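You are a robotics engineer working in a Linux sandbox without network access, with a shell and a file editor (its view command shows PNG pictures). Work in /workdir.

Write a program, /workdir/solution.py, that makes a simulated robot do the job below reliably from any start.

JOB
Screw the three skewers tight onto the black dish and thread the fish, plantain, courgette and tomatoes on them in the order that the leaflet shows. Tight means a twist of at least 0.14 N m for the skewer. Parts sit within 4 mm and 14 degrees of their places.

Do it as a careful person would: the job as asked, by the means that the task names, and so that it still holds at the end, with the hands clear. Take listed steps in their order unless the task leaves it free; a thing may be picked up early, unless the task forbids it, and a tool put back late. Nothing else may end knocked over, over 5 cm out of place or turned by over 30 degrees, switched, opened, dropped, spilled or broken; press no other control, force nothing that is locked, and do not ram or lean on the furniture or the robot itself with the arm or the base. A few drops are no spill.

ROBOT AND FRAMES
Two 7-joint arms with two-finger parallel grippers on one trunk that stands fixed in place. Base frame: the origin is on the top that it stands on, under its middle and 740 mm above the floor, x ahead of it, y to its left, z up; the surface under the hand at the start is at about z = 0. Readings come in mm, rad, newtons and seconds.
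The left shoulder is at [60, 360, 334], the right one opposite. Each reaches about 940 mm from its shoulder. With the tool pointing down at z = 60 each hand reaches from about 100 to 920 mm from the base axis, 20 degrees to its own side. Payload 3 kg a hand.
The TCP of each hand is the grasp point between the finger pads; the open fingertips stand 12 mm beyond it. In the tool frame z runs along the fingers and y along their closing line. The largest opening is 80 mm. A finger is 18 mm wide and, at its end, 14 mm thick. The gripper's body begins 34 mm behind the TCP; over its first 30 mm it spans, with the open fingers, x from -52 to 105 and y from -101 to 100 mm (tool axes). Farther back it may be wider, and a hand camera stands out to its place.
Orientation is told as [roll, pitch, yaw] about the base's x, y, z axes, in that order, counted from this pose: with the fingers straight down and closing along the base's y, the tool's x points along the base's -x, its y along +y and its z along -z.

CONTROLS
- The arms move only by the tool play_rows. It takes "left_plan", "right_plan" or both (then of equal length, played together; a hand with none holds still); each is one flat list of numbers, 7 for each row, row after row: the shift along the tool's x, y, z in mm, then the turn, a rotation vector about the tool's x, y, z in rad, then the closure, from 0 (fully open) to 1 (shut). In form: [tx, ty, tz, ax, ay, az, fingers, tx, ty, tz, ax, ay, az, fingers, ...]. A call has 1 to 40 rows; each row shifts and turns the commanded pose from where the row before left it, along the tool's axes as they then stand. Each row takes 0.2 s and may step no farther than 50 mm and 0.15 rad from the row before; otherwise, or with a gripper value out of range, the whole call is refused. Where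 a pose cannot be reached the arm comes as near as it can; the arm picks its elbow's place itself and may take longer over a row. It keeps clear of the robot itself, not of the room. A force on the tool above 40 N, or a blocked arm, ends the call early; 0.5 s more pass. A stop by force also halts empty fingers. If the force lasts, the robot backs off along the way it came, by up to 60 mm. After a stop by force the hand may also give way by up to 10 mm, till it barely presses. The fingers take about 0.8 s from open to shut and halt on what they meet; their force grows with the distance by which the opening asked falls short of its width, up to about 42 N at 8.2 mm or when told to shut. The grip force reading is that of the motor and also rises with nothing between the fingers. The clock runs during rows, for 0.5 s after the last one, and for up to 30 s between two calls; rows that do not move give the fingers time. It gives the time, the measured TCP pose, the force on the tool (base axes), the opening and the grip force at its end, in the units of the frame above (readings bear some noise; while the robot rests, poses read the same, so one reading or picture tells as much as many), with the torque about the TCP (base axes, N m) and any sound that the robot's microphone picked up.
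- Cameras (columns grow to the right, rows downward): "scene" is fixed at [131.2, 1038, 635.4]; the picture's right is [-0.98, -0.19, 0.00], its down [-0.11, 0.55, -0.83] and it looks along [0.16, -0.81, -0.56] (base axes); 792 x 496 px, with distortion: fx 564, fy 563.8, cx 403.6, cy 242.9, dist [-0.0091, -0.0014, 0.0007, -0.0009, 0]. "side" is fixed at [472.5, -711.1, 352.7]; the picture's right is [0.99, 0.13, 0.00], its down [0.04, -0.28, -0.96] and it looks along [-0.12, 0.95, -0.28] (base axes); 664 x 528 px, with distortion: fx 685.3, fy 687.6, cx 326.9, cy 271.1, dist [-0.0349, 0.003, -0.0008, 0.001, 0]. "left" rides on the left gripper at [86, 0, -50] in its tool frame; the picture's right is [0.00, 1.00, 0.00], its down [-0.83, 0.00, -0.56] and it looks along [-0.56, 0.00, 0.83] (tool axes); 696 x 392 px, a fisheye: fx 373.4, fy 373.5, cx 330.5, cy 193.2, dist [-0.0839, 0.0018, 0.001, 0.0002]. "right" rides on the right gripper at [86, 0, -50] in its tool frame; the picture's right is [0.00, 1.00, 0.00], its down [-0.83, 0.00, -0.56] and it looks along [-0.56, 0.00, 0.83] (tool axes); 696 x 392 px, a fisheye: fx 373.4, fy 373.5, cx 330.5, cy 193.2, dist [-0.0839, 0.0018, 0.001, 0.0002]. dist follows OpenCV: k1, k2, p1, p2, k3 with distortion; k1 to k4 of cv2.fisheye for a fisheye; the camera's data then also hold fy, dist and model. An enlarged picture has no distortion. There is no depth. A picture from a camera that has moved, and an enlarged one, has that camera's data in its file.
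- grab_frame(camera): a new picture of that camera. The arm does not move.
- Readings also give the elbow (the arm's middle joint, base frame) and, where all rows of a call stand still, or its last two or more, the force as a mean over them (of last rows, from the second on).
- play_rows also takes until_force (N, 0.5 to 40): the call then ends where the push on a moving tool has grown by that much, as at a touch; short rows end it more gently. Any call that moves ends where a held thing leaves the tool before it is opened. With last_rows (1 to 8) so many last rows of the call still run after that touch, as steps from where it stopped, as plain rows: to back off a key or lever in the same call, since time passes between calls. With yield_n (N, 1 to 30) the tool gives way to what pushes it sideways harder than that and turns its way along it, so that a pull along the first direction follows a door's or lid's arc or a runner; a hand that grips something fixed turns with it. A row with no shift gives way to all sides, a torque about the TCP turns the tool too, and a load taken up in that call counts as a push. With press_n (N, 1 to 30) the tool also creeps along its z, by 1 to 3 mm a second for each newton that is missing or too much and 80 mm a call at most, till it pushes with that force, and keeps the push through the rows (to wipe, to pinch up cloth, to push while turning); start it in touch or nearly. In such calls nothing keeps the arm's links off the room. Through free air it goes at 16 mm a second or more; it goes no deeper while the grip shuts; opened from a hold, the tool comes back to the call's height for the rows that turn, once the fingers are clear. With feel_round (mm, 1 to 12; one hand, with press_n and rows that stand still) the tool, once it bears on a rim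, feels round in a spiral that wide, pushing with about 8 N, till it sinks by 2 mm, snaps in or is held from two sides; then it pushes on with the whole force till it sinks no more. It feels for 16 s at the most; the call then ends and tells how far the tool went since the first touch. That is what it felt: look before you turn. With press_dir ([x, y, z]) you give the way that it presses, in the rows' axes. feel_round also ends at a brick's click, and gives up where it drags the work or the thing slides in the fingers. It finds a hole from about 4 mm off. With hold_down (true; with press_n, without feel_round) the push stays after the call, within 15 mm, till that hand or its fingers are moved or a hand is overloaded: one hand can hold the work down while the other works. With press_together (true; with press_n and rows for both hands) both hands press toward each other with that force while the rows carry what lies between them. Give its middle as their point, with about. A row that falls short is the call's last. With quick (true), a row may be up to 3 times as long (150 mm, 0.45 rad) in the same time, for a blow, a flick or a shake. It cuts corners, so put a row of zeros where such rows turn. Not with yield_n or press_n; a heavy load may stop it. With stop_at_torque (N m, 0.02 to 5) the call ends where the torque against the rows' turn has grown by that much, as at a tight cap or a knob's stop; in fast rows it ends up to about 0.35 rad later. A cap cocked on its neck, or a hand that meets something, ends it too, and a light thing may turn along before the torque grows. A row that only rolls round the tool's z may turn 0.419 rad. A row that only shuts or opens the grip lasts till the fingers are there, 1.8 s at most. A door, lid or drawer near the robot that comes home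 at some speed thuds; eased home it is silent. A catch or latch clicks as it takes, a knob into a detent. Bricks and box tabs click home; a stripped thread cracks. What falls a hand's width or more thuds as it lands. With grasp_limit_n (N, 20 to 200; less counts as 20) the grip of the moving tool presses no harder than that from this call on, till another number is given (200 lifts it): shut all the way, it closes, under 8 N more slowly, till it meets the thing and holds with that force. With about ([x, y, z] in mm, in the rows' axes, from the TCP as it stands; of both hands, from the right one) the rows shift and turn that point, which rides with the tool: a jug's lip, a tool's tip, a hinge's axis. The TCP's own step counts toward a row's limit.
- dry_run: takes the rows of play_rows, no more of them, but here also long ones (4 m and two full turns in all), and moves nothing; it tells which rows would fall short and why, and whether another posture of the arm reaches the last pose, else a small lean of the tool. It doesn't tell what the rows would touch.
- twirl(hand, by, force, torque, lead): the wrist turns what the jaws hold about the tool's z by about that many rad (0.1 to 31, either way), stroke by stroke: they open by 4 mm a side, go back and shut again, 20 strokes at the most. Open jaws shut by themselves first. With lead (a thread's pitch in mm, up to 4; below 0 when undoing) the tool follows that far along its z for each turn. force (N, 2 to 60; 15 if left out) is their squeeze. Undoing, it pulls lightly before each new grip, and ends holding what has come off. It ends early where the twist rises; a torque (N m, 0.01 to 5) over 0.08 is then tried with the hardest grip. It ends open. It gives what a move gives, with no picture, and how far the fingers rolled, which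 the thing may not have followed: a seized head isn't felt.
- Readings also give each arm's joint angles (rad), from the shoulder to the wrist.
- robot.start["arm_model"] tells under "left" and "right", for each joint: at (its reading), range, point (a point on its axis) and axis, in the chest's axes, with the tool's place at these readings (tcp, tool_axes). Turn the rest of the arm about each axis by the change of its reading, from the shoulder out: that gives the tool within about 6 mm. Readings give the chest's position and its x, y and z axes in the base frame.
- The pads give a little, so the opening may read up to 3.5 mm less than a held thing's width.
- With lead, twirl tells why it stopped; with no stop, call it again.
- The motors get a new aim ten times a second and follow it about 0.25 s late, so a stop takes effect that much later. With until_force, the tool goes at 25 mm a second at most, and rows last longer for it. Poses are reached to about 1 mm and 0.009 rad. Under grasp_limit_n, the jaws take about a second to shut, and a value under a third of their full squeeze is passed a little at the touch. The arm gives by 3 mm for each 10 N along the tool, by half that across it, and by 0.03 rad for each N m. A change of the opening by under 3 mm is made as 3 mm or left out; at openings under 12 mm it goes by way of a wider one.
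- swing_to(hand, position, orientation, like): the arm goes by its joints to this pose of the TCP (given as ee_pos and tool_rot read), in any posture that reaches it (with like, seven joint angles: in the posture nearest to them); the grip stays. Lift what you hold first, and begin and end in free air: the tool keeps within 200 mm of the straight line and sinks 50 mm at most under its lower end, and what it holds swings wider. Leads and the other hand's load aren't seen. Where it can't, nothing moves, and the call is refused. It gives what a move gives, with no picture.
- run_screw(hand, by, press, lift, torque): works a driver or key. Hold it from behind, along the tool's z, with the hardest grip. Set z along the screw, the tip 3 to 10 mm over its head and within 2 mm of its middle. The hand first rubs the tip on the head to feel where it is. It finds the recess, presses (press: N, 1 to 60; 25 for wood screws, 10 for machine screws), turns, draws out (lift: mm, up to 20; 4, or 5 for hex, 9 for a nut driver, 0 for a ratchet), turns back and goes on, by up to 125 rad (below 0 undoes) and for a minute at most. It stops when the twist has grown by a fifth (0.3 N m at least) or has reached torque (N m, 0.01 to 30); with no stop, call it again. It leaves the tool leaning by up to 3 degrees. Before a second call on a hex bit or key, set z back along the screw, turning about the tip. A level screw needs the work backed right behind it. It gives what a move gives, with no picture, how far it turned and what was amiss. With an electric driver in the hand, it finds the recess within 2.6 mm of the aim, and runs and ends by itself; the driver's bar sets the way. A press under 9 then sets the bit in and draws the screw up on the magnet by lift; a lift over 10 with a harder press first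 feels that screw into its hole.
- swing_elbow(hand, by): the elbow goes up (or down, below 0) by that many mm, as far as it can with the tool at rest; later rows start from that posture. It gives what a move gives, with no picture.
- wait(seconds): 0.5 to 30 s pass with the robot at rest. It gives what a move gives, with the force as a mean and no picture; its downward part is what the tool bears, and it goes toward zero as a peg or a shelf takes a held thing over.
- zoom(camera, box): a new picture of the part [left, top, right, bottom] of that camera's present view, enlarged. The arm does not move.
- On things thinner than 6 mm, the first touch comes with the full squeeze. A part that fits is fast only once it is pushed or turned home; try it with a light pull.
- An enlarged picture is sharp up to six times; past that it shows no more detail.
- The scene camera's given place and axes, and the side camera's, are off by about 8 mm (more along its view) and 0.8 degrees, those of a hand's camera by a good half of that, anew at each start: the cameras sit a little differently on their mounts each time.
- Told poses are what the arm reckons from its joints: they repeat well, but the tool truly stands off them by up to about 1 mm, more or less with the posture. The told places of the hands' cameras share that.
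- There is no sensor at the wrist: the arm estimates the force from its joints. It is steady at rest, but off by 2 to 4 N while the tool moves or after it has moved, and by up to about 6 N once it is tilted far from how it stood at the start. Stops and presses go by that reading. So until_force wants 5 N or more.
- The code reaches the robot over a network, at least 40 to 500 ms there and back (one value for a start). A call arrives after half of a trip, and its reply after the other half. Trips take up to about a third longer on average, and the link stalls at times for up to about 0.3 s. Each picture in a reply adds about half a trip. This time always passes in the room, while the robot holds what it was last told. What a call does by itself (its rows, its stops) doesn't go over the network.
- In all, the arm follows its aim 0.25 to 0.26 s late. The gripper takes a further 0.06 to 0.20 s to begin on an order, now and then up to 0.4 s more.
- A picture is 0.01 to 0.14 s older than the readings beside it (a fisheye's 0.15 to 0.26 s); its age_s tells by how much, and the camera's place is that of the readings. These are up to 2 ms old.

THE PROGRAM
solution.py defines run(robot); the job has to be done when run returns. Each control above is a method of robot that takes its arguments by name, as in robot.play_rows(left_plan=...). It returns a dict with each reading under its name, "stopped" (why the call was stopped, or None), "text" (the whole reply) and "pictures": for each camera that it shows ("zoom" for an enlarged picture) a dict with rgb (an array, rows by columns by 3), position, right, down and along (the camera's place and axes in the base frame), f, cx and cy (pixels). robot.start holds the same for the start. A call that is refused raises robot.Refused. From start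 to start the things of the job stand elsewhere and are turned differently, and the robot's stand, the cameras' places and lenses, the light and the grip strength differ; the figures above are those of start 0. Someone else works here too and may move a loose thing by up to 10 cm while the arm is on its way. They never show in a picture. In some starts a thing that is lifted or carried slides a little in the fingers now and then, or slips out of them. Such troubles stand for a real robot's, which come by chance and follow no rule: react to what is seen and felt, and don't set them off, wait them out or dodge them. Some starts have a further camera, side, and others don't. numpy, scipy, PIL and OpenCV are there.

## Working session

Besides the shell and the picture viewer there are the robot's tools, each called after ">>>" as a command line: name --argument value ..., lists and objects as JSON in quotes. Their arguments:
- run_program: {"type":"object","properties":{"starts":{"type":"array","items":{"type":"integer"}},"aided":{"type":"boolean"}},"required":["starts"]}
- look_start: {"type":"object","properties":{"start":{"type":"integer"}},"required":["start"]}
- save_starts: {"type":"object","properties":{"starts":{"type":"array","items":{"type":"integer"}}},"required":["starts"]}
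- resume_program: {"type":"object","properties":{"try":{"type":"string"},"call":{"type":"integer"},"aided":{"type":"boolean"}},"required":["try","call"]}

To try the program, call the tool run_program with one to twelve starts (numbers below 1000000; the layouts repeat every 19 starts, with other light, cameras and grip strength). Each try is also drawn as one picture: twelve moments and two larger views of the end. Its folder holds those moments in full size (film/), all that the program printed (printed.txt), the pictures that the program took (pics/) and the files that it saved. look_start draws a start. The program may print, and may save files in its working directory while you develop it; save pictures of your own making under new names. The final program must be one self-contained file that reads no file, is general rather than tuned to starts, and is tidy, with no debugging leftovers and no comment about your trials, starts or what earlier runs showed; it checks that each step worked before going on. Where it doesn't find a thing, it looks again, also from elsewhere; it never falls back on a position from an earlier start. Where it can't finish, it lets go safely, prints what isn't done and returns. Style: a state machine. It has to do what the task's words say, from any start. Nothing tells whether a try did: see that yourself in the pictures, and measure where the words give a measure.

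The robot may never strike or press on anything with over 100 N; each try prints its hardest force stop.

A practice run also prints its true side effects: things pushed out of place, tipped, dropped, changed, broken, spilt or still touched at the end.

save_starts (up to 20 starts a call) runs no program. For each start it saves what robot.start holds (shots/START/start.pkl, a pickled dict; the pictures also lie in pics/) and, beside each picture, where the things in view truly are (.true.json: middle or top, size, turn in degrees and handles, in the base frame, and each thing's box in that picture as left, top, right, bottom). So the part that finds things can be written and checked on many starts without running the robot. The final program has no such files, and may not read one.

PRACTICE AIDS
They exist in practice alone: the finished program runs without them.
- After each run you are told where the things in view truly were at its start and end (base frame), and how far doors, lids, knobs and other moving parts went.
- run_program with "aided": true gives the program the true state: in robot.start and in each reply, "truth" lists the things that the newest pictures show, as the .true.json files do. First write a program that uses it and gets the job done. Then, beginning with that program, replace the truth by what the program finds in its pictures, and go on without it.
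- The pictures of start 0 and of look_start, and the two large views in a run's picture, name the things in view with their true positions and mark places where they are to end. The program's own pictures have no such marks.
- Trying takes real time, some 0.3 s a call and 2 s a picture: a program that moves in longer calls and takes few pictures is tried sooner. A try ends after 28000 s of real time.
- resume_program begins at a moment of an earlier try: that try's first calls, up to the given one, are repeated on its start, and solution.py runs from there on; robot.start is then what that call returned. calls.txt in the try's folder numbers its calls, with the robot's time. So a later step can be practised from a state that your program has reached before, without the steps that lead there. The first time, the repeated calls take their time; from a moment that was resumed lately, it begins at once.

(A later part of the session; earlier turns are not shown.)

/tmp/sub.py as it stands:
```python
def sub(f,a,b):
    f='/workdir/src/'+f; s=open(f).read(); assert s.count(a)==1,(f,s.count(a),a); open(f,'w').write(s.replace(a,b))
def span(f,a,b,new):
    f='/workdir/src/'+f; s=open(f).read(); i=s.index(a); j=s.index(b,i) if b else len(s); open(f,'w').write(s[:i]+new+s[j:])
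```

```bash
cd /workdir && cat src/f_scene.py; cat tmp/dm.py; cat tmp/x.sh; cat tmp/e_drop.py; cat tmp/ld.py
```

```text
from e_arm import *

BOARD_TOP = 12.0
PEG_TOP = 23.0
STUD_SPACING = 73.5
DISH_FLOOR = 6.0
NUT_TOP = 36.5
ROD_LENGTH = 126.5
TIP = NUT_TOP + ROD_LENGTH
GRIP_HEIGHT = ROD_LENGTH - 24
CELL = 4
FLOOR = np.moveaxis(np.mgrid[20:740:CELL, -860:860:CELL], 0, -1).astype(float)


def rounded_box(length, width, radius, z):
    ways = np.linspace(0, 2 * np.pi, 28, endpoint=False) + np.pi / 28
    ways = np.column_stack([np.cos(ways), np.sin(ways)])
    flat = np.sign(ways) * (np.array([length, width]) / 2 - radius) + radius * ways / np.cos(np.pi / 28)
    return np.c_[flat, np.full(28, z)]


def along(outline, spacing):
    """Points all along a closed outline."""
    sides = zip(outline, np.roll(outline, -1, axis=0))
    return np.vstack([np.linspace(a, b, int(np.linalg.norm(b - a) / spacing) + 1, endpoint=False) for a, b in sides])


def balls(points, radius):
    points = np.reshape(points, (-1, 3))
    return np.c_[points, np.full(len(points), radius)]


def column(x, y, top, radius):
    return balls([(x, y, z) for z in np.arange(0, top, radius / 2)], radius)


def wall(cells):
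    """The wall behind the table, as one huge ball that touches the far edge of these cells."""
    return balls([FLOOR[cells][:, 0].max() + 1e6, 0, 0], 1e6)


ROBOT_COLUMNS = np.r_[
    column(60, 360, 420, 66),
    column(60, -360, 420, 66),
    balls([(60, side * 360, z) for side in (1, -1) for z in (0, 260, 334)], 76),
    column(0, 0, 100, 52),  # the stand between the arms, its plate and its pole
    balls([(x, y, 103) for x in (30, 57) for y in (-16, 16)], 24),
    column(-25, 0, 800, 45),
]


class Thing:
    """A piece of food or a skewer. Its axes are None till it has been seen from near."""

    def __init__(self, kind, centre, axes=None):
        self.kind, self.centre, self.axes = kind, np.array(centre, float), axes
        self.failures = 0
        self.missed = []  # the closing lines of the grasps that failed

    def breadth(self):
        """A held thing's width between the fingers."""
        return 5 if self.kind is SKEWER else np.ptp(self.kind.body @ self.axes[1])

    def opening(self):
        return self.breadth() + 15

    def depth(self):
        """How far its lowest part lies under its centre."""
        nut = np.r_[ring(12.5, 0), ring(12.5, -NUT_HEIGHT)]
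        return -((nut if self.kind is SKEWER else self.kind.body) @ self.axes[2]).min()

    def lies(self):
        return self.axes[2, 2] < 0.7

    def balls(self):
        axes = np.eye(3) if self.axes is None else self.axes
        if self.kind is SKEWER:
            rod = np.outer(np.linspace(0, ROD_LENGTH - 2.5, 32), axes[:, 2])
            nut = np.r_[ring(8, -4), ring(8, 4 - NUT_HEIGHT)][::4] @ axes.T
            return np.r_[balls(self.centre + rod, 2.5), balls(self.centre + nut, 5)]
        if self.axes is None:
            return balls(self.centre, self.kind.reach + 3)
        return np.r_[balls(self.centre + self.kind.body @ axes.T, 1), balls(self.centre, self.kind.height / 2)]


class Slab:
    """A flat thing of a known shape on the table: its middle and the way of its long side."""

    def __init__(self, x, y, yaw):
        self.numbers = np.array([x, y, yaw])
        self.axes = turn("z", yaw)

    def place(self, points):
        return np.array(points, float) @ self.axes.T + [*self.numbers[:2], 0]

    def covers(self, point):
        return (abs((point - self.place(0 * UP)) @ self.axes)[:2] < np.divide(self.size, 2)).all()

    def outline(self, view, within):
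        """The rim of the patch of its colour, as far as that lies near where its rim should."""
        grown, shrunk = (along(rounded_box(*np.add(self.size, 2 * d), 30, 12), 20) for d in (within, -within))
        band = view.cover(self.place(grown)) & ~view.cover(self.place(shrunk))
        labels, areas, _ = patches(view.masks[self.colour], 3)
        patch = np.isin(labels, 1 + np.flatnonzero(areas > 1000 * view.scale(self.place(0 * UP)) ** 2))
        return Outline(view, ndimage.binary_fill_holes(patch), band & view.open, 240)

    def outlines(self, views, within):
        """Its rim in each of the views that show enough of it."""
        return [outline for outline in (self.outline(view, within) for view in views) if len(outline.pixels) > 100]

    def misfit(self, outline, swell):
        """The swell is how many pixels the patch looks larger all round than it is."""
        errors = np.min([outline.misfit(self.place(body)) for body in self.bodies], axis=0)
        return errors - swell / outline.view.scale(self.place(0 * UP))

    def refitted(self, views, swell, within):
        """The thing as the views show it, and how well they agree on it."""
        outlines = self.outlines(views, within)
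        if not outlines:
            return self, 0.0

        def misfit(numbers):
            return np.concatenate([type(self)(*numbers).misfit(outline, swell) for outline in outlines])

        numbers = fit(misfit, self.numbers, [8, 8, 0.08])
        return type(self)(*numbers), agreement(misfit(numbers))


class Dish(Slab):
    """The black dish, whose own x points to its tab."""

    colour, size = "black", (235, 120)
    bodies = (
        np.r_[rounded_box(235, 120, 30, 17), rounded_box(229, 117, 27, 0)],
        np.r_[rounded_box(40, 49, 2, 16), rounded_box(40, 49, 2, 12)] + [121.5, 0, 0],
    )

    def stud(self, index, z):
        return self.place([(index - 1) * STUD_SPACING, 0, z])

    def near(self, other):
        return np.linalg.norm(self.stud(0, 0) - other.stud(0, 0)) < 8

    def balls(self):
        rim = np.r_[along(rounded_box(230, 115, 28, 15), 4), along(self.bodies[1][:28], 4) - [0, 0, 2]]
        bottom = [(x, y, DISH_FLOOR - 4) for x in range(-104, 105, 8) for y in range(-48, 49, 8)]
        return np.r_[balls(self.place(rim), 2.5), balls(self.place(bottom), 4)]


class WoodenBoard(Slab):
    colour, size = "orange", (238, 208)
    bodies = (np.r_[rounded_box(*size, 1, BOARD_TOP), rounded_box(*size, 1, 0)],)

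    def balls(self):
        top = [(x, y, BOARD_TOP - 2) for x in range(-114, 115, 6) for y in range(-99, 100, 6)]
        return balls(self.place(np.r_[along(rounded_box(235, 205, 1, BOARD_TOP - 2), 3), top]), 1.5)


class BlueBoard(WoodenBoard):
    colour = "blue"


class Post:
    """One of the dish's studs with what stands on it."""

    def __init__(self, index, recipe):
        self.index, self.recipe = index, recipe
        self.has_skewer = self.screwed = self.tight = False
        self.threaded = self.failures = 0
        self.askew = 0.0  # how far the piece that was threaded last has turned in its fall
        self.crooked = []

    def level(self, count):
        """The height of the top of so many pieces."""
        return NUT_TOP + sum(kind.height for kind in self.recipe[:count])

    def heights(self, kind):
        """The heights at which it has something of this kind's colour."""
        if kind is SKEWER:
            return [25, NUT_TOP] if self.has_skewer else [25]
        tops = [self.level(n + 1) for n in range(self.threaded) if self.recipe[n] is kind]
        return [top - down for top in tops for down in (0, kind.height)]

    def pieces(self, dish):
        for n, kind in enumerate(self.recipe[: self.threaded]):
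            yield Thing(kind, dish.stud(self.index, self.level(n) + kind.height / 2), dish.axes)

    def balls(self, dish):
        parts = [balls(dish.stud(self.index, 0) + ring(9, 13)[::4], 5), balls(dish.stud(self.index, 25), 4)]
        if self.has_skewer:
            parts.append(Thing(SKEWER, dish.stud(self.index, NUT_TOP + 4 * (not self.screwed))).balls())
        return np.vstack(parts + [piece.balls() for piece in self.pieces(dish)])


def votes(views, names, z):
    """For each cell of the table, how many views show one of these materials at this height over it."""
    cells = np.c_[FLOOR.reshape(-1, 2), np.full(FLOOR.size // 2, z)]
    total = sum(view.sample(np.any([view.masks[n] for n in names], axis=0) & view.open, cells) * 1 for view in views)
    return total.reshape(FLOOR.shape[:2])


def largest(cells, thinnest):
    labels, areas, _ = patches(cells, thinnest / CELL)
    return labels == 1 + areas.argmax() if len(areas) else labels > 0


def rectangle(cells):
    """The middle of the smallest rectangle round some cells, and the way of its long side."""
    middle, (length, width), degrees = cv2.minAreaRect(np.float32(FLOOR[cells]))
    return *middle, np.radians(degrees + 90 * (width > length))


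class Scene:
    """What is known of the table and the things on it."""

    def __init__(self, recipes):
        self.posts = [Post(index, recipe) for index, recipe in enumerate(recipes)]
        self.dish = None
        self.boards, self.pegs, self.loose, self.unconfirmed = [], [], [], []
        self.table = self.bare = np.ones(FLOOR.shape[:2], bool)
        self.furniture = np.r_[ROBOT_COLUMNS, wall(self.table)]

    def map_table(self, views):
        """Finds the bare table, the wall, the boards and the leaflet."""
        self.bare = patches(votes(views, ["table"], 0) > 0, 5)[0] > 0
        self.table = self.hull(largest(self.bare, 20), box=True)
        boards = [self.showing(views, board.colour, BOARD_TOP) for board in (WoodenBoard, BlueBoard)]
        if not all(cells.any() for cells in boards):
            raise Trouble("a board is not to be seen")
        self.boards = [
            board(*rectangle(cells)).refitted(views, 0, 14)[0] for board, cells in zip((WoodenBoard, BlueBoard), boards)
        ]
        covered = self.table & ~np.any([self.bare, self.showing(views, "black", 15), *map(self.hull, boards)], axis=0)
        covered = ndimage.binary_opening(covered & (FLOOR[..., 0] > 400), np.ones((15, 15)))
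        covered = self.hull(largest(covered, 20))
        ramp = np.minimum(np.cumsum(covered, axis=0) * CELL * 2 - CELL, 280)
        leaflet = balls(np.c_[FLOOR[covered], ramp[covered]], 1.5)
        self.furniture = np.vstack([ROBOT_COLUMNS, wall(self.table), leaflet, *(slab.balls() for slab in self.boards)])
        self.table = ndimage.binary_erosion(self.table, iterations=4, border_value=1) & ~covered

    def showing(self, views, name, z):
        """The largest stretch of the table where most views show this material at this height."""
        others = [other for other in ("table", "black", "grey", "blue") if other != name]
        return largest(solid(votes(views, [name], z) > votes(views, others, z), 20 / CELL) & self.table, 50)

    @staticmethod
    def hull(cells, box=False):
        """The cells within the convex hull of some cells, or within the smallest rectangle round them."""
        points = np.int32(np.argwhere(cells)[:, ::-1])
        filled = np.zeros(cells.shape, np.uint8)
        if len(points):
            outline = cv2.boxPoints(cv2.minAreaRect(points)).round() if box else cv2.convexHull(points)
            cv2.fillConvexPoly(filled, np.int32(outline), 1)
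        return filled > 0

    @staticmethod
    def within(cells, point):
        i, j = np.round((point[:2] - FLOOR[0, 0]) / CELL).astype(int)
        return 0 <= i < cells.shape[0] and 0 <= j < cells.shape[1] and cells[i, j]

    def find_dish(self, views, swell=0.0):
        """The dish as the views show it anywhere on the table, or None."""
        cells = self.showing(views, "black", 15)
        if cells.sum() * CELL**2 < 15000:
            return None
        *middle, yaw = rectangle(cells)
        guesses = [Dish(*(middle - 9 * turn("z", a)[:2, 0]), a) for a in (yaw, yaw + np.pi)]
        if self.dish:
            guesses = [max(guesses, key=lambda guess: guess.axes[:, 0] @ self.dish.axes[:, 0])]
        return max((guess.refitted(views, swell, 28) for guess in guesses), key=lambda found: found[1])[0]

    def sightings(self, view, kind):
        """Where a wide view shows patches of the colour and size of a loose thing of this kind."""
        taken = [self.dish.stud(post.index, z) for post in self.posts for z in post.heights(kind)]
        if kind is PLANTAIN:
            view = self.without_wood(view)
        labels, _, middles = patches(seeds(view, kind), 3)
        places = []
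        for label, (box, middle) in enumerate(zip(ndimage.find_objects(labels), middles), 1):
            roughly = view.at_height(middle, 25)[0]
            for pixel in lumps(np.pad(labels[box] == label, 1), view.scale(roughly), kind):
                height = self.ground(roughly) + (11 if kind in (COURGETTE, PLANTAIN) else 18)
                place = view.at_height(pixel + [box[1].start - 1, box[0].start - 1], height)[0]
                sight = unit(place - view.eye)
                on_post = any(np.linalg.norm(np.cross(point - view.eye, sight)) < kind.reach for point in taken)
                on_robot = (np.linalg.norm(ROBOT_COLUMNS[:, :3] - place, axis=1) < ROBOT_COLUMNS[:, 3]).any()
                whole = view.sample(view.open, place + ring(16, 0)).all()
                if whole and self.within(self.table, place) and not (on_post or on_robot):
                    places.append(place)
        return places

    def find_things(self, views):
        """Lists the loose things anew: of each kind as many as are still wanted, the most often seen."""
        earlier, self.loose, ranked = self.loose, [], []
        for kind in (SKEWER, *KINDS):
            seen = [(place, view) for view in views for place in self.sightings(view, kind)]
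            seen.sort(key=lambda pair: unit(pair[0] - pair[1].eye)[2])
            witnesses = {}
            for place, view in seen:
                same = (thing for thing in witnesses if np.linalg.norm(thing.centre - place) < 25)
                witnesses.setdefault(next(same, Thing(kind, place)), set()).add(view)
            doubts = np.reshape([thing.centre for thing in self.unconfirmed if thing.kind is kind], (-1, 3))
            for thing, its_views in witnesses.items():
                doubted = (np.linalg.norm(doubts - thing.centre, axis=1) < 25).sum()
                ranked.append((len(its_views) / 3**doubted, thing))
        for _, thing in sorted(ranked, key=lambda pair: -pair[0]):
            lacking = sum(other.kind is thing.kind for other in self.loose) < self.wanted(thing.kind)
            if lacking and all(np.linalg.norm(other.centre - thing.centre) > 20 for other in self.loose):
                self.loose.append(thing)
        for thing, old in itertools.product(self.loose, earlier):
            if thing.kind is old.kind and np.linalg.norm((thing.centre - old.centre)[:2]) < 15:
                thing.failures = old.failures

    def wanted(self, kind):
        if kind is SKEWER:
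            return sum(not post.has_skewer for post in self.posts)
        return sum(post.recipe[post.threaded :].count(kind) for post in self.posts)

    def follow(self, view, in_hand=None):
        """Notes where a wide view shows that things have been moved; gives where it shows each."""
        shown = {}
        for kind in (SKEWER, *KINDS):
            things = [thing for thing in self.loose if thing.kind is kind and thing is not in_hand]
            places = self.sightings(view, kind) if things else []
            pairs = sorted(
                (np.linalg.norm(np.cross(thing.centre - place, unit(place - view.eye))), i, j)
                for (i, thing), (j, place) in itertools.product(enumerate(things), enumerate(places))
            )
            taken = []
            for moved, i, j in pairs:
                thing = things[i]
                if thing in shown or j in taken or moved > 140:
                    continue
                if moved > 17:
                    if not view.sample(view.open, thing.centre)[0]:
                        continue
                    thing.centre, thing.axes = places[j], None
                shown[thing] = places[j]
                taken.append(j)
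        return shown

    def put_on(self, post, thing):
        self.loose.remove(thing)
        post.threaded += thing.kind is not SKEWER
        post.has_skewer = True

    def neighbours(self, body):
        """The loose things that may be in a hand's way to a body of balls, the nearest first."""
        gaps = {thing: distance.cdist(body[:, :3], thing.balls()[:, :3]).min() for thing in self.loose}
        return sorted((thing for thing in gaps if 0 < gaps[thing] < 110), key=gaps.get)

    def ground(self, point):
        """The height of what a thing stands on at a point."""
        return DISH_FLOOR if self.dish.covers(point) else BOARD_TOP * any(board.covers(point) for board in self.boards)

    def resting_pose(self, glimpses):
        """A loose thing's pose, and how well it fits; one that stands nearly level on the ground is put so."""
        kind = glimpses[0].kind
        centre, axes, quality = fit_skewer(glimpses) if kind is SKEWER else fit_piece(glimpses)
        up = axes[:, np.abs(axes[2]).argmax() if kind is FISH else 2]
        if abs(up[2]) < np.cos(np.radians(7 if kind is SKEWER else 14)):
            return centre, axes, quality
        level = from_rotvec(np.cross(up, UP) * np.sign(up[2])) @ axes
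        height = self.ground(centre) + Thing(kind, centre, level).depth()
        if abs(centre[2] - height) < 5:
            centre[2] = height
        return adjusted(glimpses, centre, level, 3 * np.eye(3)[:2], [0.1 * UP] * (kind.corners > 0))[:2] + (quality,)

    def without_wood(self, view):
        """The view with the wooden board, a shade less green and too large, taken out of the plantain's masks."""
        top = self.boards[0].balls()[:, :3]
        board = ndimage.binary_dilation(view.cover(top), iterations=8)
        ungreen = view.red + view.blue
        shades = ungreen[board & view.masks["orange"]]
        if not len(shades):
            return view
        labels, areas, _ = patches(board & (ungreen > np.percentile(shades, 70) - 0.018), 3)
        large = 1 + np.flatnonzero(areas > 1500 * view.scale(top.mean(axis=0)) ** 2)
        wood = np.isin(labels, np.r_[large, labels[[1, -2]].ravel(), labels[:, [1, -2]].ravel()]) & (labels > 0)
        view = copy.copy(view)
        view.masks = {**view.masks, **{name: view.masks[name] & ~wood for name in ("plantain", PLANTAIN.seed)}}
        return view

    def glimpse(self, view, thing, near, within):
        """A glimpse of a thing near a point, kept apart from the pieces beside it."""
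        beside = [other for other in self.loose if other is not thing and other.kind is not SKEWER]
        beside = [other for other in beside if 20 < np.linalg.norm(other.centre - near) < 55]
        posts = [post for post in self.posts if 20 < np.linalg.norm((self.dish.stud(post.index, 0) - near)[:2]) < 55]
        beside += [piece for post in posts for piece in post.pieces(self.dish)]
        view = view.without([other.balls() for other in beside])
        if self.dish.covers(near):
            view.masks = {**view.masks, "fish": view.masks["flesh"]}  # the dish has the hue of a fish's skin
        return Glimpse(self.without_wood(view) if thing.kind is PLANTAIN else view, thing.kind, near, within)

    def obstacles(self, *without):
        """Everything that a hand must keep off, as balls."""
        parts = [self.furniture, *self.pegs] + [thing.balls() for thing in self.loose if thing not in without]
        if self.dish:
            parts += [self.dish.balls()] + [post.balls(self.dish) for post in self.posts if post not in without]
        return np.vstack(parts)
from ld import *
import time
j=state('070_start154',0,'start') if 0 else state('070_start154',int(sorted(glob.glob('/workdir/runs/070_start154/st_*_choose.pkl'))[12].split('st_')[-1][:4]),'choose')
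sc=j.scene; sc.loose=[]; print(sc.dish.numbers)
for p in sc.posts: p.has_skewer=p.screwed=p.tight=True; p.threaded=int(sys.argv[2])
k=KN[sys.argv[1]]; j.post=sc.posts[1]
for y in (0,8,16,24,31):
    row=''
    for x in (0,12,24,36,48,60,72,84,96):
        th=Thing(k,sc.dish.place([x,y,6+k.height/2]),sc.dish.axes)
        if min(np.hypot(x-s,y) for s in(0,73.5))<12.5+k.body[:,1].max()-1: row+=' #'; continue
        j.thing=th; sc.loose=[th]; O=sc.obstacles(th)
        a=any(any(usable(grasps(arm,th),O)) for arm in j.arms); b=a or any(any(usable(fingertip_grasps(arm,th),O)) for arm in j.arms)
        row+=' G' if a else ' f' if b else ' .'
    print(k.name,sys.argv[2],'y=%2d'%y,row,flush=True)
#!/bin/bash
cd /workdir; f=$(ls /workdir/runs/$1/st_$(printf %04d $2)_*.pkl | tail -1); echo $f; python build.py dev $f; [ -n "$3" ] && cat $3 >> solution.py; true

import random as _random
_rng=_random.Random(_t.time_ns()); DROP=dict(p=0.5,sk=0.7,phase=None)
def _drop(s,what):
    s.arm.open(min(80,s.held.breadth()+9)); s.arm.call('wait',seconds=1); DROP['phase']=None
    if D['truth']: D['robot'].grab_frame(camera='scene')
    log('DROP',what,s.held.kind.name,'at',s.held_pose()[0].round()); raise Trouble('dropped on purpose')
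_wd=Job.withdraw
def _withdraw(s):
    if D['state']=='pick' and s.held and _sys._getframe(1).f_code.co_name=='pick':
        first=not D.get('dropped'); DROP['phase']=None
        if first and s.post and _rng.random()<DROP['sk' if s.held.kind is SKEWER else 'p']:
            D['dropped']=True; DROP['phase']=ph=_rng.choice('aabbcccdd'); d=s.descent
            if ph=='a': s.arm.move(d.p+_rng.uniform(0.15,1)*(d.ready-d.p),d.R,12); _drop(s,ph)
            if ph=='b': s.arm.move(d.ready,d.R,12); s.arm.move(d.ready+_rng.random()*(d.top-d.ready),d.R); _drop(s,ph)
    return _wd(s)
Job.withdraw=_withdraw
_beg2=Job.begin
def _begin2(s,ds):
    p0,R0=s.arm.aim; r=_beg2(s,ds)
    if r and D['state']=='carry' and DROP['phase']:
        d=s.descent; u=_rng.random()
        if DROP['phase']=='c':
            s.descent=None; s.go(p0+u*(d.top-p0),R0@from_rotvec(u*rotvec(R0.T@d.R))); _drop(s,'c')
        s.arm.move(d.top+u*(d.ready-d.top),d.R); _drop(s,'d')
    return r
Job.begin=_begin2
_po=Scene.put_on
def _put_on(s,post,thing):
    j=D['job']
    if D.get('dropped'): log('RECOVERED',thing.kind.name,'troubles',j.troubles)
    D['dropped']=False; j.troubles=0; _po(s,post,thing)
Scene.put_on=_put_on
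MOST_TROUBLES=8
_print2=print
def print(*a,**k):
    if 'dropped on purpose' in str(a[0]) or 'is not on its post' in str(a[0]): _print(*a,file=_L,flush=True)
    else: _print2(*a,**k)
from sh import *
import h_job
class _U(pickle.Unpickler):
    def persistent_load(s,p): return KN[p[1]] if p[0]=='kind' else None if p[0]=='robot' else getattr(h_job,p[1]) if p[0]=='class' else p[1]
def state(run,n,name='*'): return __import__('up').upgrade(_U(open(sorted(glob.glob('/workdir/runs/%s/st_%04d_%s.pkl'%(run,n,name)))[0],'rb')).load())
def ang(R): return 'yaw %.0f lean %.0f roll %.0f'%(np.degrees(np.arctan2(-R[0,1],R[1,1])),np.degrees(np.arcsin(R[2,0])),np.degrees(np.arcsin(R[2,1])))
def why(d,obstacles):
    obstacles=around(obstacles,d.p,400); j,boxes=d.arm.joints,hand_boxes(d.opening)
    g=gap(obstacles,d.p,d.R,boxes)
    if g<d.margin:
        k=np.argmin([gap(obstacles,d.p,d.R,b[None]) for b in boxes]); i=np.argmin([clearance(o[None],d.p,d.R,boxes[k][None]) for o in obstacles]); return 'end %.0f box %d %s'%(g,k,obstacles[i].round())
    q=j.posture(d.top,d.R)
    if q is None: return 'top reach'
    if body_gap(d.arm,q)<SWING_GAP+3: return 'top body'
    for p,R in [(p,d.R) for p in (*np.linspace(d.top,d.ready,3),d.p)]+[(d.p,d.turned)]:
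        q=j.solve(p,R,q,free=ELBOW_UP,margin=0.05)
        if q is None: return 'reach'
        if arm_gap(d.arm,obstacles,q)<5: return 'arm gap'
        if body_gap(d.arm,q)<-6: return 'body'
    way=np.r_[np.linspace(d.p,d.ready,6),np.linspace(d.ready,d.top,12)[1:]]; gaps=[gap(obstacles,p,d.R,boxes) for p in way]
    if min(gaps)<d.margin: return 'way %d %.0f'%(np.argmin(gaps),min(gaps))
    if gaps[-1]<=CRUISE_GAP: return 'top gap %.0f'%gaps[-1]
    if gap(obstacles,d.p,d.turned,boxes)<d.margin: return 'turned'
    return 'OK'
if __name__=='__main__':
    j=state(sys.argv[1],int(sys.argv[2])); O=j.scene.obstacles(j.thing); print(j.thing.centre,j.thing.axes.T)
    for arm in j.arms:
        for d in list(grasps(arm,j.thing))[1::3]:
            w=why(d,O); print(arm.side,ang(d.R),d.held.axes[:,2].round(2),w,(any(j.to_post(arm,d.held)),any(j.to_stand(arm,d.held))) if w=='OK' else '') if arm.side in sys.argv or w=='OK' else 0
```

```bash
cd /workdir && cat src/dev.py; ls runs | tail -15; cat runs/082_start178/printed.txt | head -50
```

```text
# ---- development hooks
import pickle,time as _t,os,glob,sys as _sys
RESUME=None
np.set_printoptions(suppress=True,precision=2,linewidth=200)
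D=dict(time=0,truth=[],shots=[],state='',n=0,job=None)
def _kind(n): return {k.name:k for k in (*KINDS,SKEWER)}[n]
class _P(pickle.Pickler):
    def persistent_id(s,o):
        if isinstance(o,Kind): return ('kind',o.name)
        if isinstance(o,Proxy): return ('robot',)
        if isinstance(o,type) and o.__name__ in('Job','Arm','Scene','Dish','WoodenBoard','BlueBoard','Post','Thing','Descent','Kinematics'): return ('class',o.__name__)
        if isinstance(o,dict) and 'pictures' in o: return ('reading',{k:v for k,v in o.items() if k not in('pictures','truth')})
class _U(pickle.Unpickler):
    def persistent_load(s,p): return _kind(p[1]) if p[0]=='kind' else D['robot'] if p[0]=='robot' else globals()[p[1]] if p[0]=='class' else p[1]
_L=open('log.txt','a')
_print=print
def print(*a,**k): _print(*a,file=_L,flush=True); _print(*a) if not str(a[0]).startswith(('  ','==')) else None
def log(*a): print('  ',*a)
class Proxy:
    def __init__(s,r): s.r=r; s.start=r.start; s.Refused=r.Refused
    def __getattr__(s,n):
        def f(**k):
            D['n']+=1
            try: r=getattr(s.r,n)(**k)
            except s.Refused as e: log('REFUSED',n,str(e)[:80],np.round(k.get('position',0))); raise
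            D['time']=r.get('time',D['time'])
            if r.get('pictures'):
                T=r.get('truth') or []; D['truth']=T['things'] if isinstance(T,dict) else T
            h=k.get('hand') or ('left' if 'left_plan' in k else 'right')
            extra=[l for l in r['text'].split('\n') if not l.startswith(('left','right','chest','time','stopped','head','hardest','stops so'))] if n in('twirl','play_rows','swing_to','wait') else []
            if n=='swing_to' and not r.get('stopped') and np.abs(np.array(r[h+'_joint angles'])-k['like']).max()>0.2: log('POSTURE',np.array(r[h+'_joint angles']),np.array(k['like']))
            if n=='dry_run':
                if 'every row is in reach' not in r['text']: log('DRY',r['text'][:300])
                return r
            if r.get('stopped') or any(extra) or any(x in k for x in('until_force','stop_at_torque','grasp_limit_n','press_n')) and len(k.get(h+'_plan',[]))!=14:
                log('#%d'%D['n'],n,{a:b for a,b in k.items() if a in('until_force','stop_at_torque','grasp_limit_n','press_n')},r[h+'_ee_pos'],'F',r[h+'_force'],'Tz',r[h+'_ft_torque'][2],'op',r[h+'_opening'],r[h+'_gripper_force'],(r['stopped'] or '')[:110].replace('the force on the tool changed by as much as was asked; the commanded pose now lies on the row','TOUCH'),' | '.join(extra)[:300])
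            return r
        return f
def truth_of(kind,c):
    T=[t for t in D['truth'] if kind.name in t['name'] and t['size'][0]<60]
    if not T: return ''
    def cen(t): return np.array(t['centre'],float)-([0,0,54] if kind is SKEWER else 0)
    t=min(T,key=lambda t:np.linalg.norm(cen(t)-c)); return 'err %s tilt %s yaw %s'%((c-cen(t)).round(1),t['tilt'],t['yaw'])
def _pose(A): return 'tilt %.0f yaw %.0f'%(np.degrees(np.arccos(min(1,A[2,2]))),np.degrees(np.arctan2(A[1,0],A[0,0])))
_adj=adjusted
def adjusted(g,c,A,*a,**k):
    r=_adj(g,c,A,*a,**k); who=_sys._getframe(1).f_code.co_name
    if who not in('fit_piece','<listcomp>','slide'): log(who,g[0].kind.name,r[0].round(1),'d',(r[0]-c).round(1),_pose(r[1]),'q %.2f'%r[2],'||',truth_of(g[0].kind,r[0]))
    return r
_fp=fit_piece
def fit_piece(g):
    r=_fp(g); log('fit',len(g),r[0].round(1),_pose(r[1]),'q %.2f'%r[2],'||',truth_of(g[0].kind,r[0])); return r
_fl=fit_tilted
def fit_tilted(v,n):
    r=_fl(v,n); log('lying',r[0].round(1),r[1][:,2].round(2),'q %.2f'%r[2],'||',truth_of(SKEWER,r[0]+54*r[1][:,2]-54*UP)); return r
_rf=Dish.refitted
def _refitted(s,*a):
    d,q=_rf(s,*a); log('dish',d.numbers.round(3),'d',(d.numbers-s.numbers).round(2),'q %.2f'%q); return d,q
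Dish.refitted=_refitted
_cal=Job.calibrate
def _calibrate(s,arm,v):
    _cal(s,arm,v); log('calibrated',arm.side,arm.mount[:3],np.degrees(arm.mount[3:]),'swell %.2f'%arm.swell,s.scene.dish.numbers,[(t['centre'],t['yaw']) for t in D['truth'] if 'dish' in t['name']])
Job.calibrate=_calibrate
_beg=Job.begin
def _begin(s,d):
    r=_beg(s,d)
    if r: d=s.descent; log('descent',d.arm.side,d.p.round(),'yaw %.0f lean %.0f roll %.0f'%(np.degrees(np.arctan2(-d.R[0,1],d.R[1,1])),np.degrees(np.arcsin(d.R[2,0])),np.degrees(np.arcsin(d.R[2,1]))),d.held and (d.held.centre.round(1),d.held.axes[:,2].round(2)))
    else: log('no descent')
    return r
Job.begin=_begin
_view=Arm.view
def _v(s,pic):
    v=_view(s,pic); j=D['job']; q={k:x for k,x in pic.items() if k!='rgb'}; q['png']=cv2.imencode('.png',pic['rgb'])[1]
    D['shots'].append(dict(state=D['state'],n=D['n'],hand=s.side,pic=q,p=s.pose()[0],R=s.pose()[1],mount=s.mount,T=s.table,swell=s.swell,opening=float(s.read('opening')),truth=D['truth'],kind=j.thing and j.thing.kind.name,
        thing=j.thing and (j.thing.centre,j.thing.axes),held=j.held and (j.held.centre,j.held.axes),dish=j.scene.dish and j.scene.dish.numbers,post=j.post and (j.post.index,j.post.threaded)))
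    return v
Arm.view=_v
_ease=Arm.ease_shut
def _e(s,*a):
    n=D['n']; _ease(s,*a); log('eased',D['n']-n,'%.1f'%a[0],'%.2f'%(80-80*s.closure),s.read('opening'),s.read('gripper_force'))
Arm.ease_shut=_e
_slide=Job.slide
def _s(s):
    r=_slide(s); c=s.held_pose()[0]; log('slide %.1f'%r,'grip',s.arm.read('opening'),s.arm.read('gripper_force'),truth_of(s.held.kind,c)); return r
Job.slide=_s
_feel=Arm.feel
def _f(s,p,R,step=3,**k):
    r=_feel(s,p,R,step,**k); j=D['job']
    if D['state']=='thread' and j.held and 'until_force' in k: log('depth %.1f'%(TIP-j.mouth()[2]),'off',(j.mouth()-j.scene.dish.stud(j.post.index,0))[:2].round(1),'STOP' if r else '')
    return r
Arm.feel=_f
_ask=askew
def askew(v,k,c,A):
    r=_ask(v,k,c,A); log('askew %.0f'%np.degrees(r),'dish %.0f'%np.degrees(np.arctan2(A[1,0],A[0,0])),truth_of(k,c)); return r
_sk=skin_showing
def skin_showing(v,c,A):
    r=_sk(v,c,A)
    if D['state']=='inspect': log('skin %.3f'%r,'facing %.2f'%(-A[:,1]@unit(v.eye-c+17*A[:,1])),_pose(A))
    return r
_kn=knurl
def knurl(v,c):
    k=_kn(v,c); log('knurl','%.2f'%np.cos(k-D.get('k',k)).mean(),[t['yaw'] for t in D['truth'] if np.linalg.norm(np.array(t['centre'][:2])-c[:2])<6 and t['centre'][2]>50]); D['k']=k; return k
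def peek(s,tag):
    if not D['truth']: return
    D['robot'].grab_frame(camera='scene'); log('TRUTH',tag,[(t['centre'],t['yaw'],t['tilt']) for t in D['truth'] if np.linalg.norm(np.array(t['centre'][:2])-s.scene.dish.stud(s.post.index,0)[:2])<25])
_tw=Arm.twirl
def _twirl(s,a):
    r=_tw(s,a); peek(D['job'],'twirl'); return r
Arm.twirl=_twirl
def _wrap(name):
    f=getattr(Job,name)
    def g(s):
        D['state']=name
        with open('st_%04d_%s.pkl'%(D['n'],name),'wb') as o: _P(o).dump(s)
        print('== #%d t=%.0f cpu=%.0f %s %s %s'%(D['n'],D['time'],_t.process_time(),name,s.arm.side,(s.thing.kind.name,s.thing.centre.round(),s.post and s.post.index) if s.thing else ''),flush=True)
        r=f(s)
        if name in('tighten','inspect'): peek(s,name)
        if name=='survey': log([(t.kind.name[:4],*t.centre[:2].round().astype(int).tolist()) for t in s.scene.loose])
        return r
    g.__name__=name; setattr(Job,name,g)
for _n in [n for n in 'start survey choose locate pick miss make_room carry align set_down seat screw tighten thread inspect straighten recover finish report push_down raise_skewer review'.split() if hasattr(Job,n)]: _wrap(_n)
def run(robot):
    D['robot']=robot=Proxy(robot)
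    try:
        if RESUME:
            job=_U(open(RESUME,'rb')).load(); n,state=os.path.basename(RESUME)[3:-4].split('_',1); D['n']=int(n)
        else: job,state=Job(robot),'start'
        if RESUME: _sys.path.insert(0,'/workdir/tmp'); __import__('up').upgrade(job)
        D['job']=job; job.run(getattr(job,state))
    finally: pickle.dump(D['shots'],open('shots.pkl','wb'))
074_start176
080_start1001
080_start1004
080_start1030
080_start1034
080_start1083
080_start173
081_start1020
081_start1092
082_start177
082_start178
082_start179
082_start180
082_start181
082_start182
carry: the fish has slipped out of the fingers
inspect: the fish is not on its post
align: the tomato has slipped out of the fingers
inspect: the tomato is not on its post
locate: the tomato is not where it was
carry: the tomato has slipped out of the fingers
inspect: the tomato is not on its post
make_room: there is no way to the tomato
make_room: there is no way to the tomato
make_room: there is no way to the tomato
make_room: there is no way to the tomato
make_room: there is no way to the tomato
make_room: there is no way to the tomato
make_room: there is no way to the tomato
make_room: there is no way to the tomato
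make_room: there is no way to the tomato
make_room: there is no way to the tomato
make_room: there is no way to the tomato
make_room: there is no way to the tomato
make_room: there is no way to the tomato
make_room: there is no way to the tomato
make_room: there is no way to the tomato
make_room: there is no way to the tomato
Not done: skewer 1 lacks tomato.
```

```bash
cd /workdir/tmp && export OMP_NUM_THREADS=1 && cat sh.py up.py sub.py; (time timeout 500 python dm.py tomato 4) 2>&1 | tail -12
```

```text
import sys; sys.path.insert(0,'/workdir/tmp'); sys.path.insert(0,'/workdir/src')
from zm import sheet
from h_job import *
import pickle,glob
np.set_printoptions(suppress=True,precision=2,linewidth=200)
KN={k.name:k for k in (*KINDS,SKEWER)}
def shots(r): return pickle.load(open(r+'/shots.pkl','rb'))
def mk(s):
    pic=dict(s['pic']); pic['rgb']=cv2.imdecode(pic['png'],1)
    v=View(pic,s['R'],s['mount'],s['T']); padded=finger_boxes(s['opening'])+[[-3],[3]]
    v.open=~np.any([v.cover(s['p']+b@s['R'].T) for b in corners(padded)],axis=0); return v
def iszoom(s): return s['pic'].get('model')!='fisheye'
def draw(g,c,A):
    im=g.view.rgb.copy(); im[~g.view.open]//=2; k=max(1,int(g.view.scale(c)/2.5))
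    for o,col in((g.outline,(255,0,255)),(g.face,(0,255,255))):
        if o:
            for u in o.pixels: cv2.circle(im,tuple(int(a) for a in u),k,col,-1)
    if g.hole is not None: cv2.circle(im,tuple(int(a) for a in g.view.pixels(g.view.eye+g.hole*100)[0]),2*k,(0,255,255),-1)
    cv2.polylines(im,[cv2.convexHull(np.int32(g.view.pixels(g.kind.body@A.T+c)))],True,(255,255,0),max(1,k-1))
    return im
if __name__=='__main__':
    # sh.py cols width run:state[:zoom|frame] or run:n0-n1 ...
    ims=[];lab=[]
    for a in sys.argv[3:]:
        r,sel,*k=a.split(':')
        for s in shots(glob.glob('/workdir/runs/'+r)[0]):
            ok=s['state']==sel if sel[0].isalpha() else int(sel.split('-')[0])<=s['n']<=int(sel.split('-')[-1])
            if ok and (not k or iszoom(s)==(k[0]=='zoom')): ims.append(mk(s).rgb); lab.append('%s #%d %s'%(r,s['n'],s['state']))
    sheet(ims[:36],int(sys.argv[1]),int(sys.argv[2]),'/workdir/tmp/a.png',lab)
def upgrade(j):
    import numpy as np
    from scipy import ndimage
    sc=j.scene
    if not hasattr(sc,'unconfirmed'):
        sc.unconfirmed=[]; sc.table=ndimage.binary_erosion(sc.table&~sc.leaflet,iterations=4,border_value=1)
    return j
_old=upgrade
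def upgrade(j):
    _old(j)
    for t in j.scene.loose+[j.thing]*bool(j.thing): t.__dict__.setdefault('missed',[])
    for p in j.scene.posts: p.__dict__.setdefault('failures',0)
    j.__dict__.setdefault('lifted',False)
    return j
_old2=upgrade
def upgrade(j):
    _old2(j)
    import sys, numpy as np; j.scene.__dict__.setdefault('pegs',[])
    G=type(j).__init__.__globals__
    for a in j.arms: a.parking=[(np.multiply(p,[1,a.outward,1]),G['hand_axes'](a.outward*1.3,0.2)) for p in G['PARKING_PLACES']]
    for a,o in (j.arms,j.arms[::-1]): a.bounds=G['robot_bounds'](o)
    return j
_old3=upgrade
def upgrade(j):
    _old3(j)
    for p in j.scene.posts: p.__dict__.setdefault('crooked',[])
    return j
_old4=upgrade
def upgrade(j):
    _old4(j); j.__dict__.setdefault('grasp',None)
    return j
_old5=upgrade
def upgrade(j):
    _old5(j)
    import numpy as np
    G=type(j).__init__.__globals__; sc=j.scene
    if not hasattr(j,'barred'):
        j.goal,j.barred=np.zeros(3),[]
        sc.furniture=np.r_[sc.furniture,G['balls']([728+1e6,0,0],1e6)]
    return j
def sub(f,a,b):
    f='/workdir/src/'+f.removesuffix('.py')+'.py'; s=open(f).read(); assert s.count(a)==1,(f,s.count(a),a); open(f,'w').write(s.replace(a,b))
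def span(f,a,b,new):
    f='/workdir/src/'+f.removesuffix('.py')+'.py'; s=open(f).read(); i=s.index(a); j=s.index(b,i) if b else len(s); open(f,'w').write(s[:i]+new+s[j:])
[361.08 -78.67   4.7 ]
tomato 4 y= 0  # # # . # # # # #
tomato 4 y= 8  # # # . # # # # #
tomato 4 y=16  # # . . . # # # .
tomato 4 y=24  # # . f . . # # .
tomato 4 y=31  . . f G . . . . f

real	2m38.730s
user	2m18.218s
sys	0m20.426s
```

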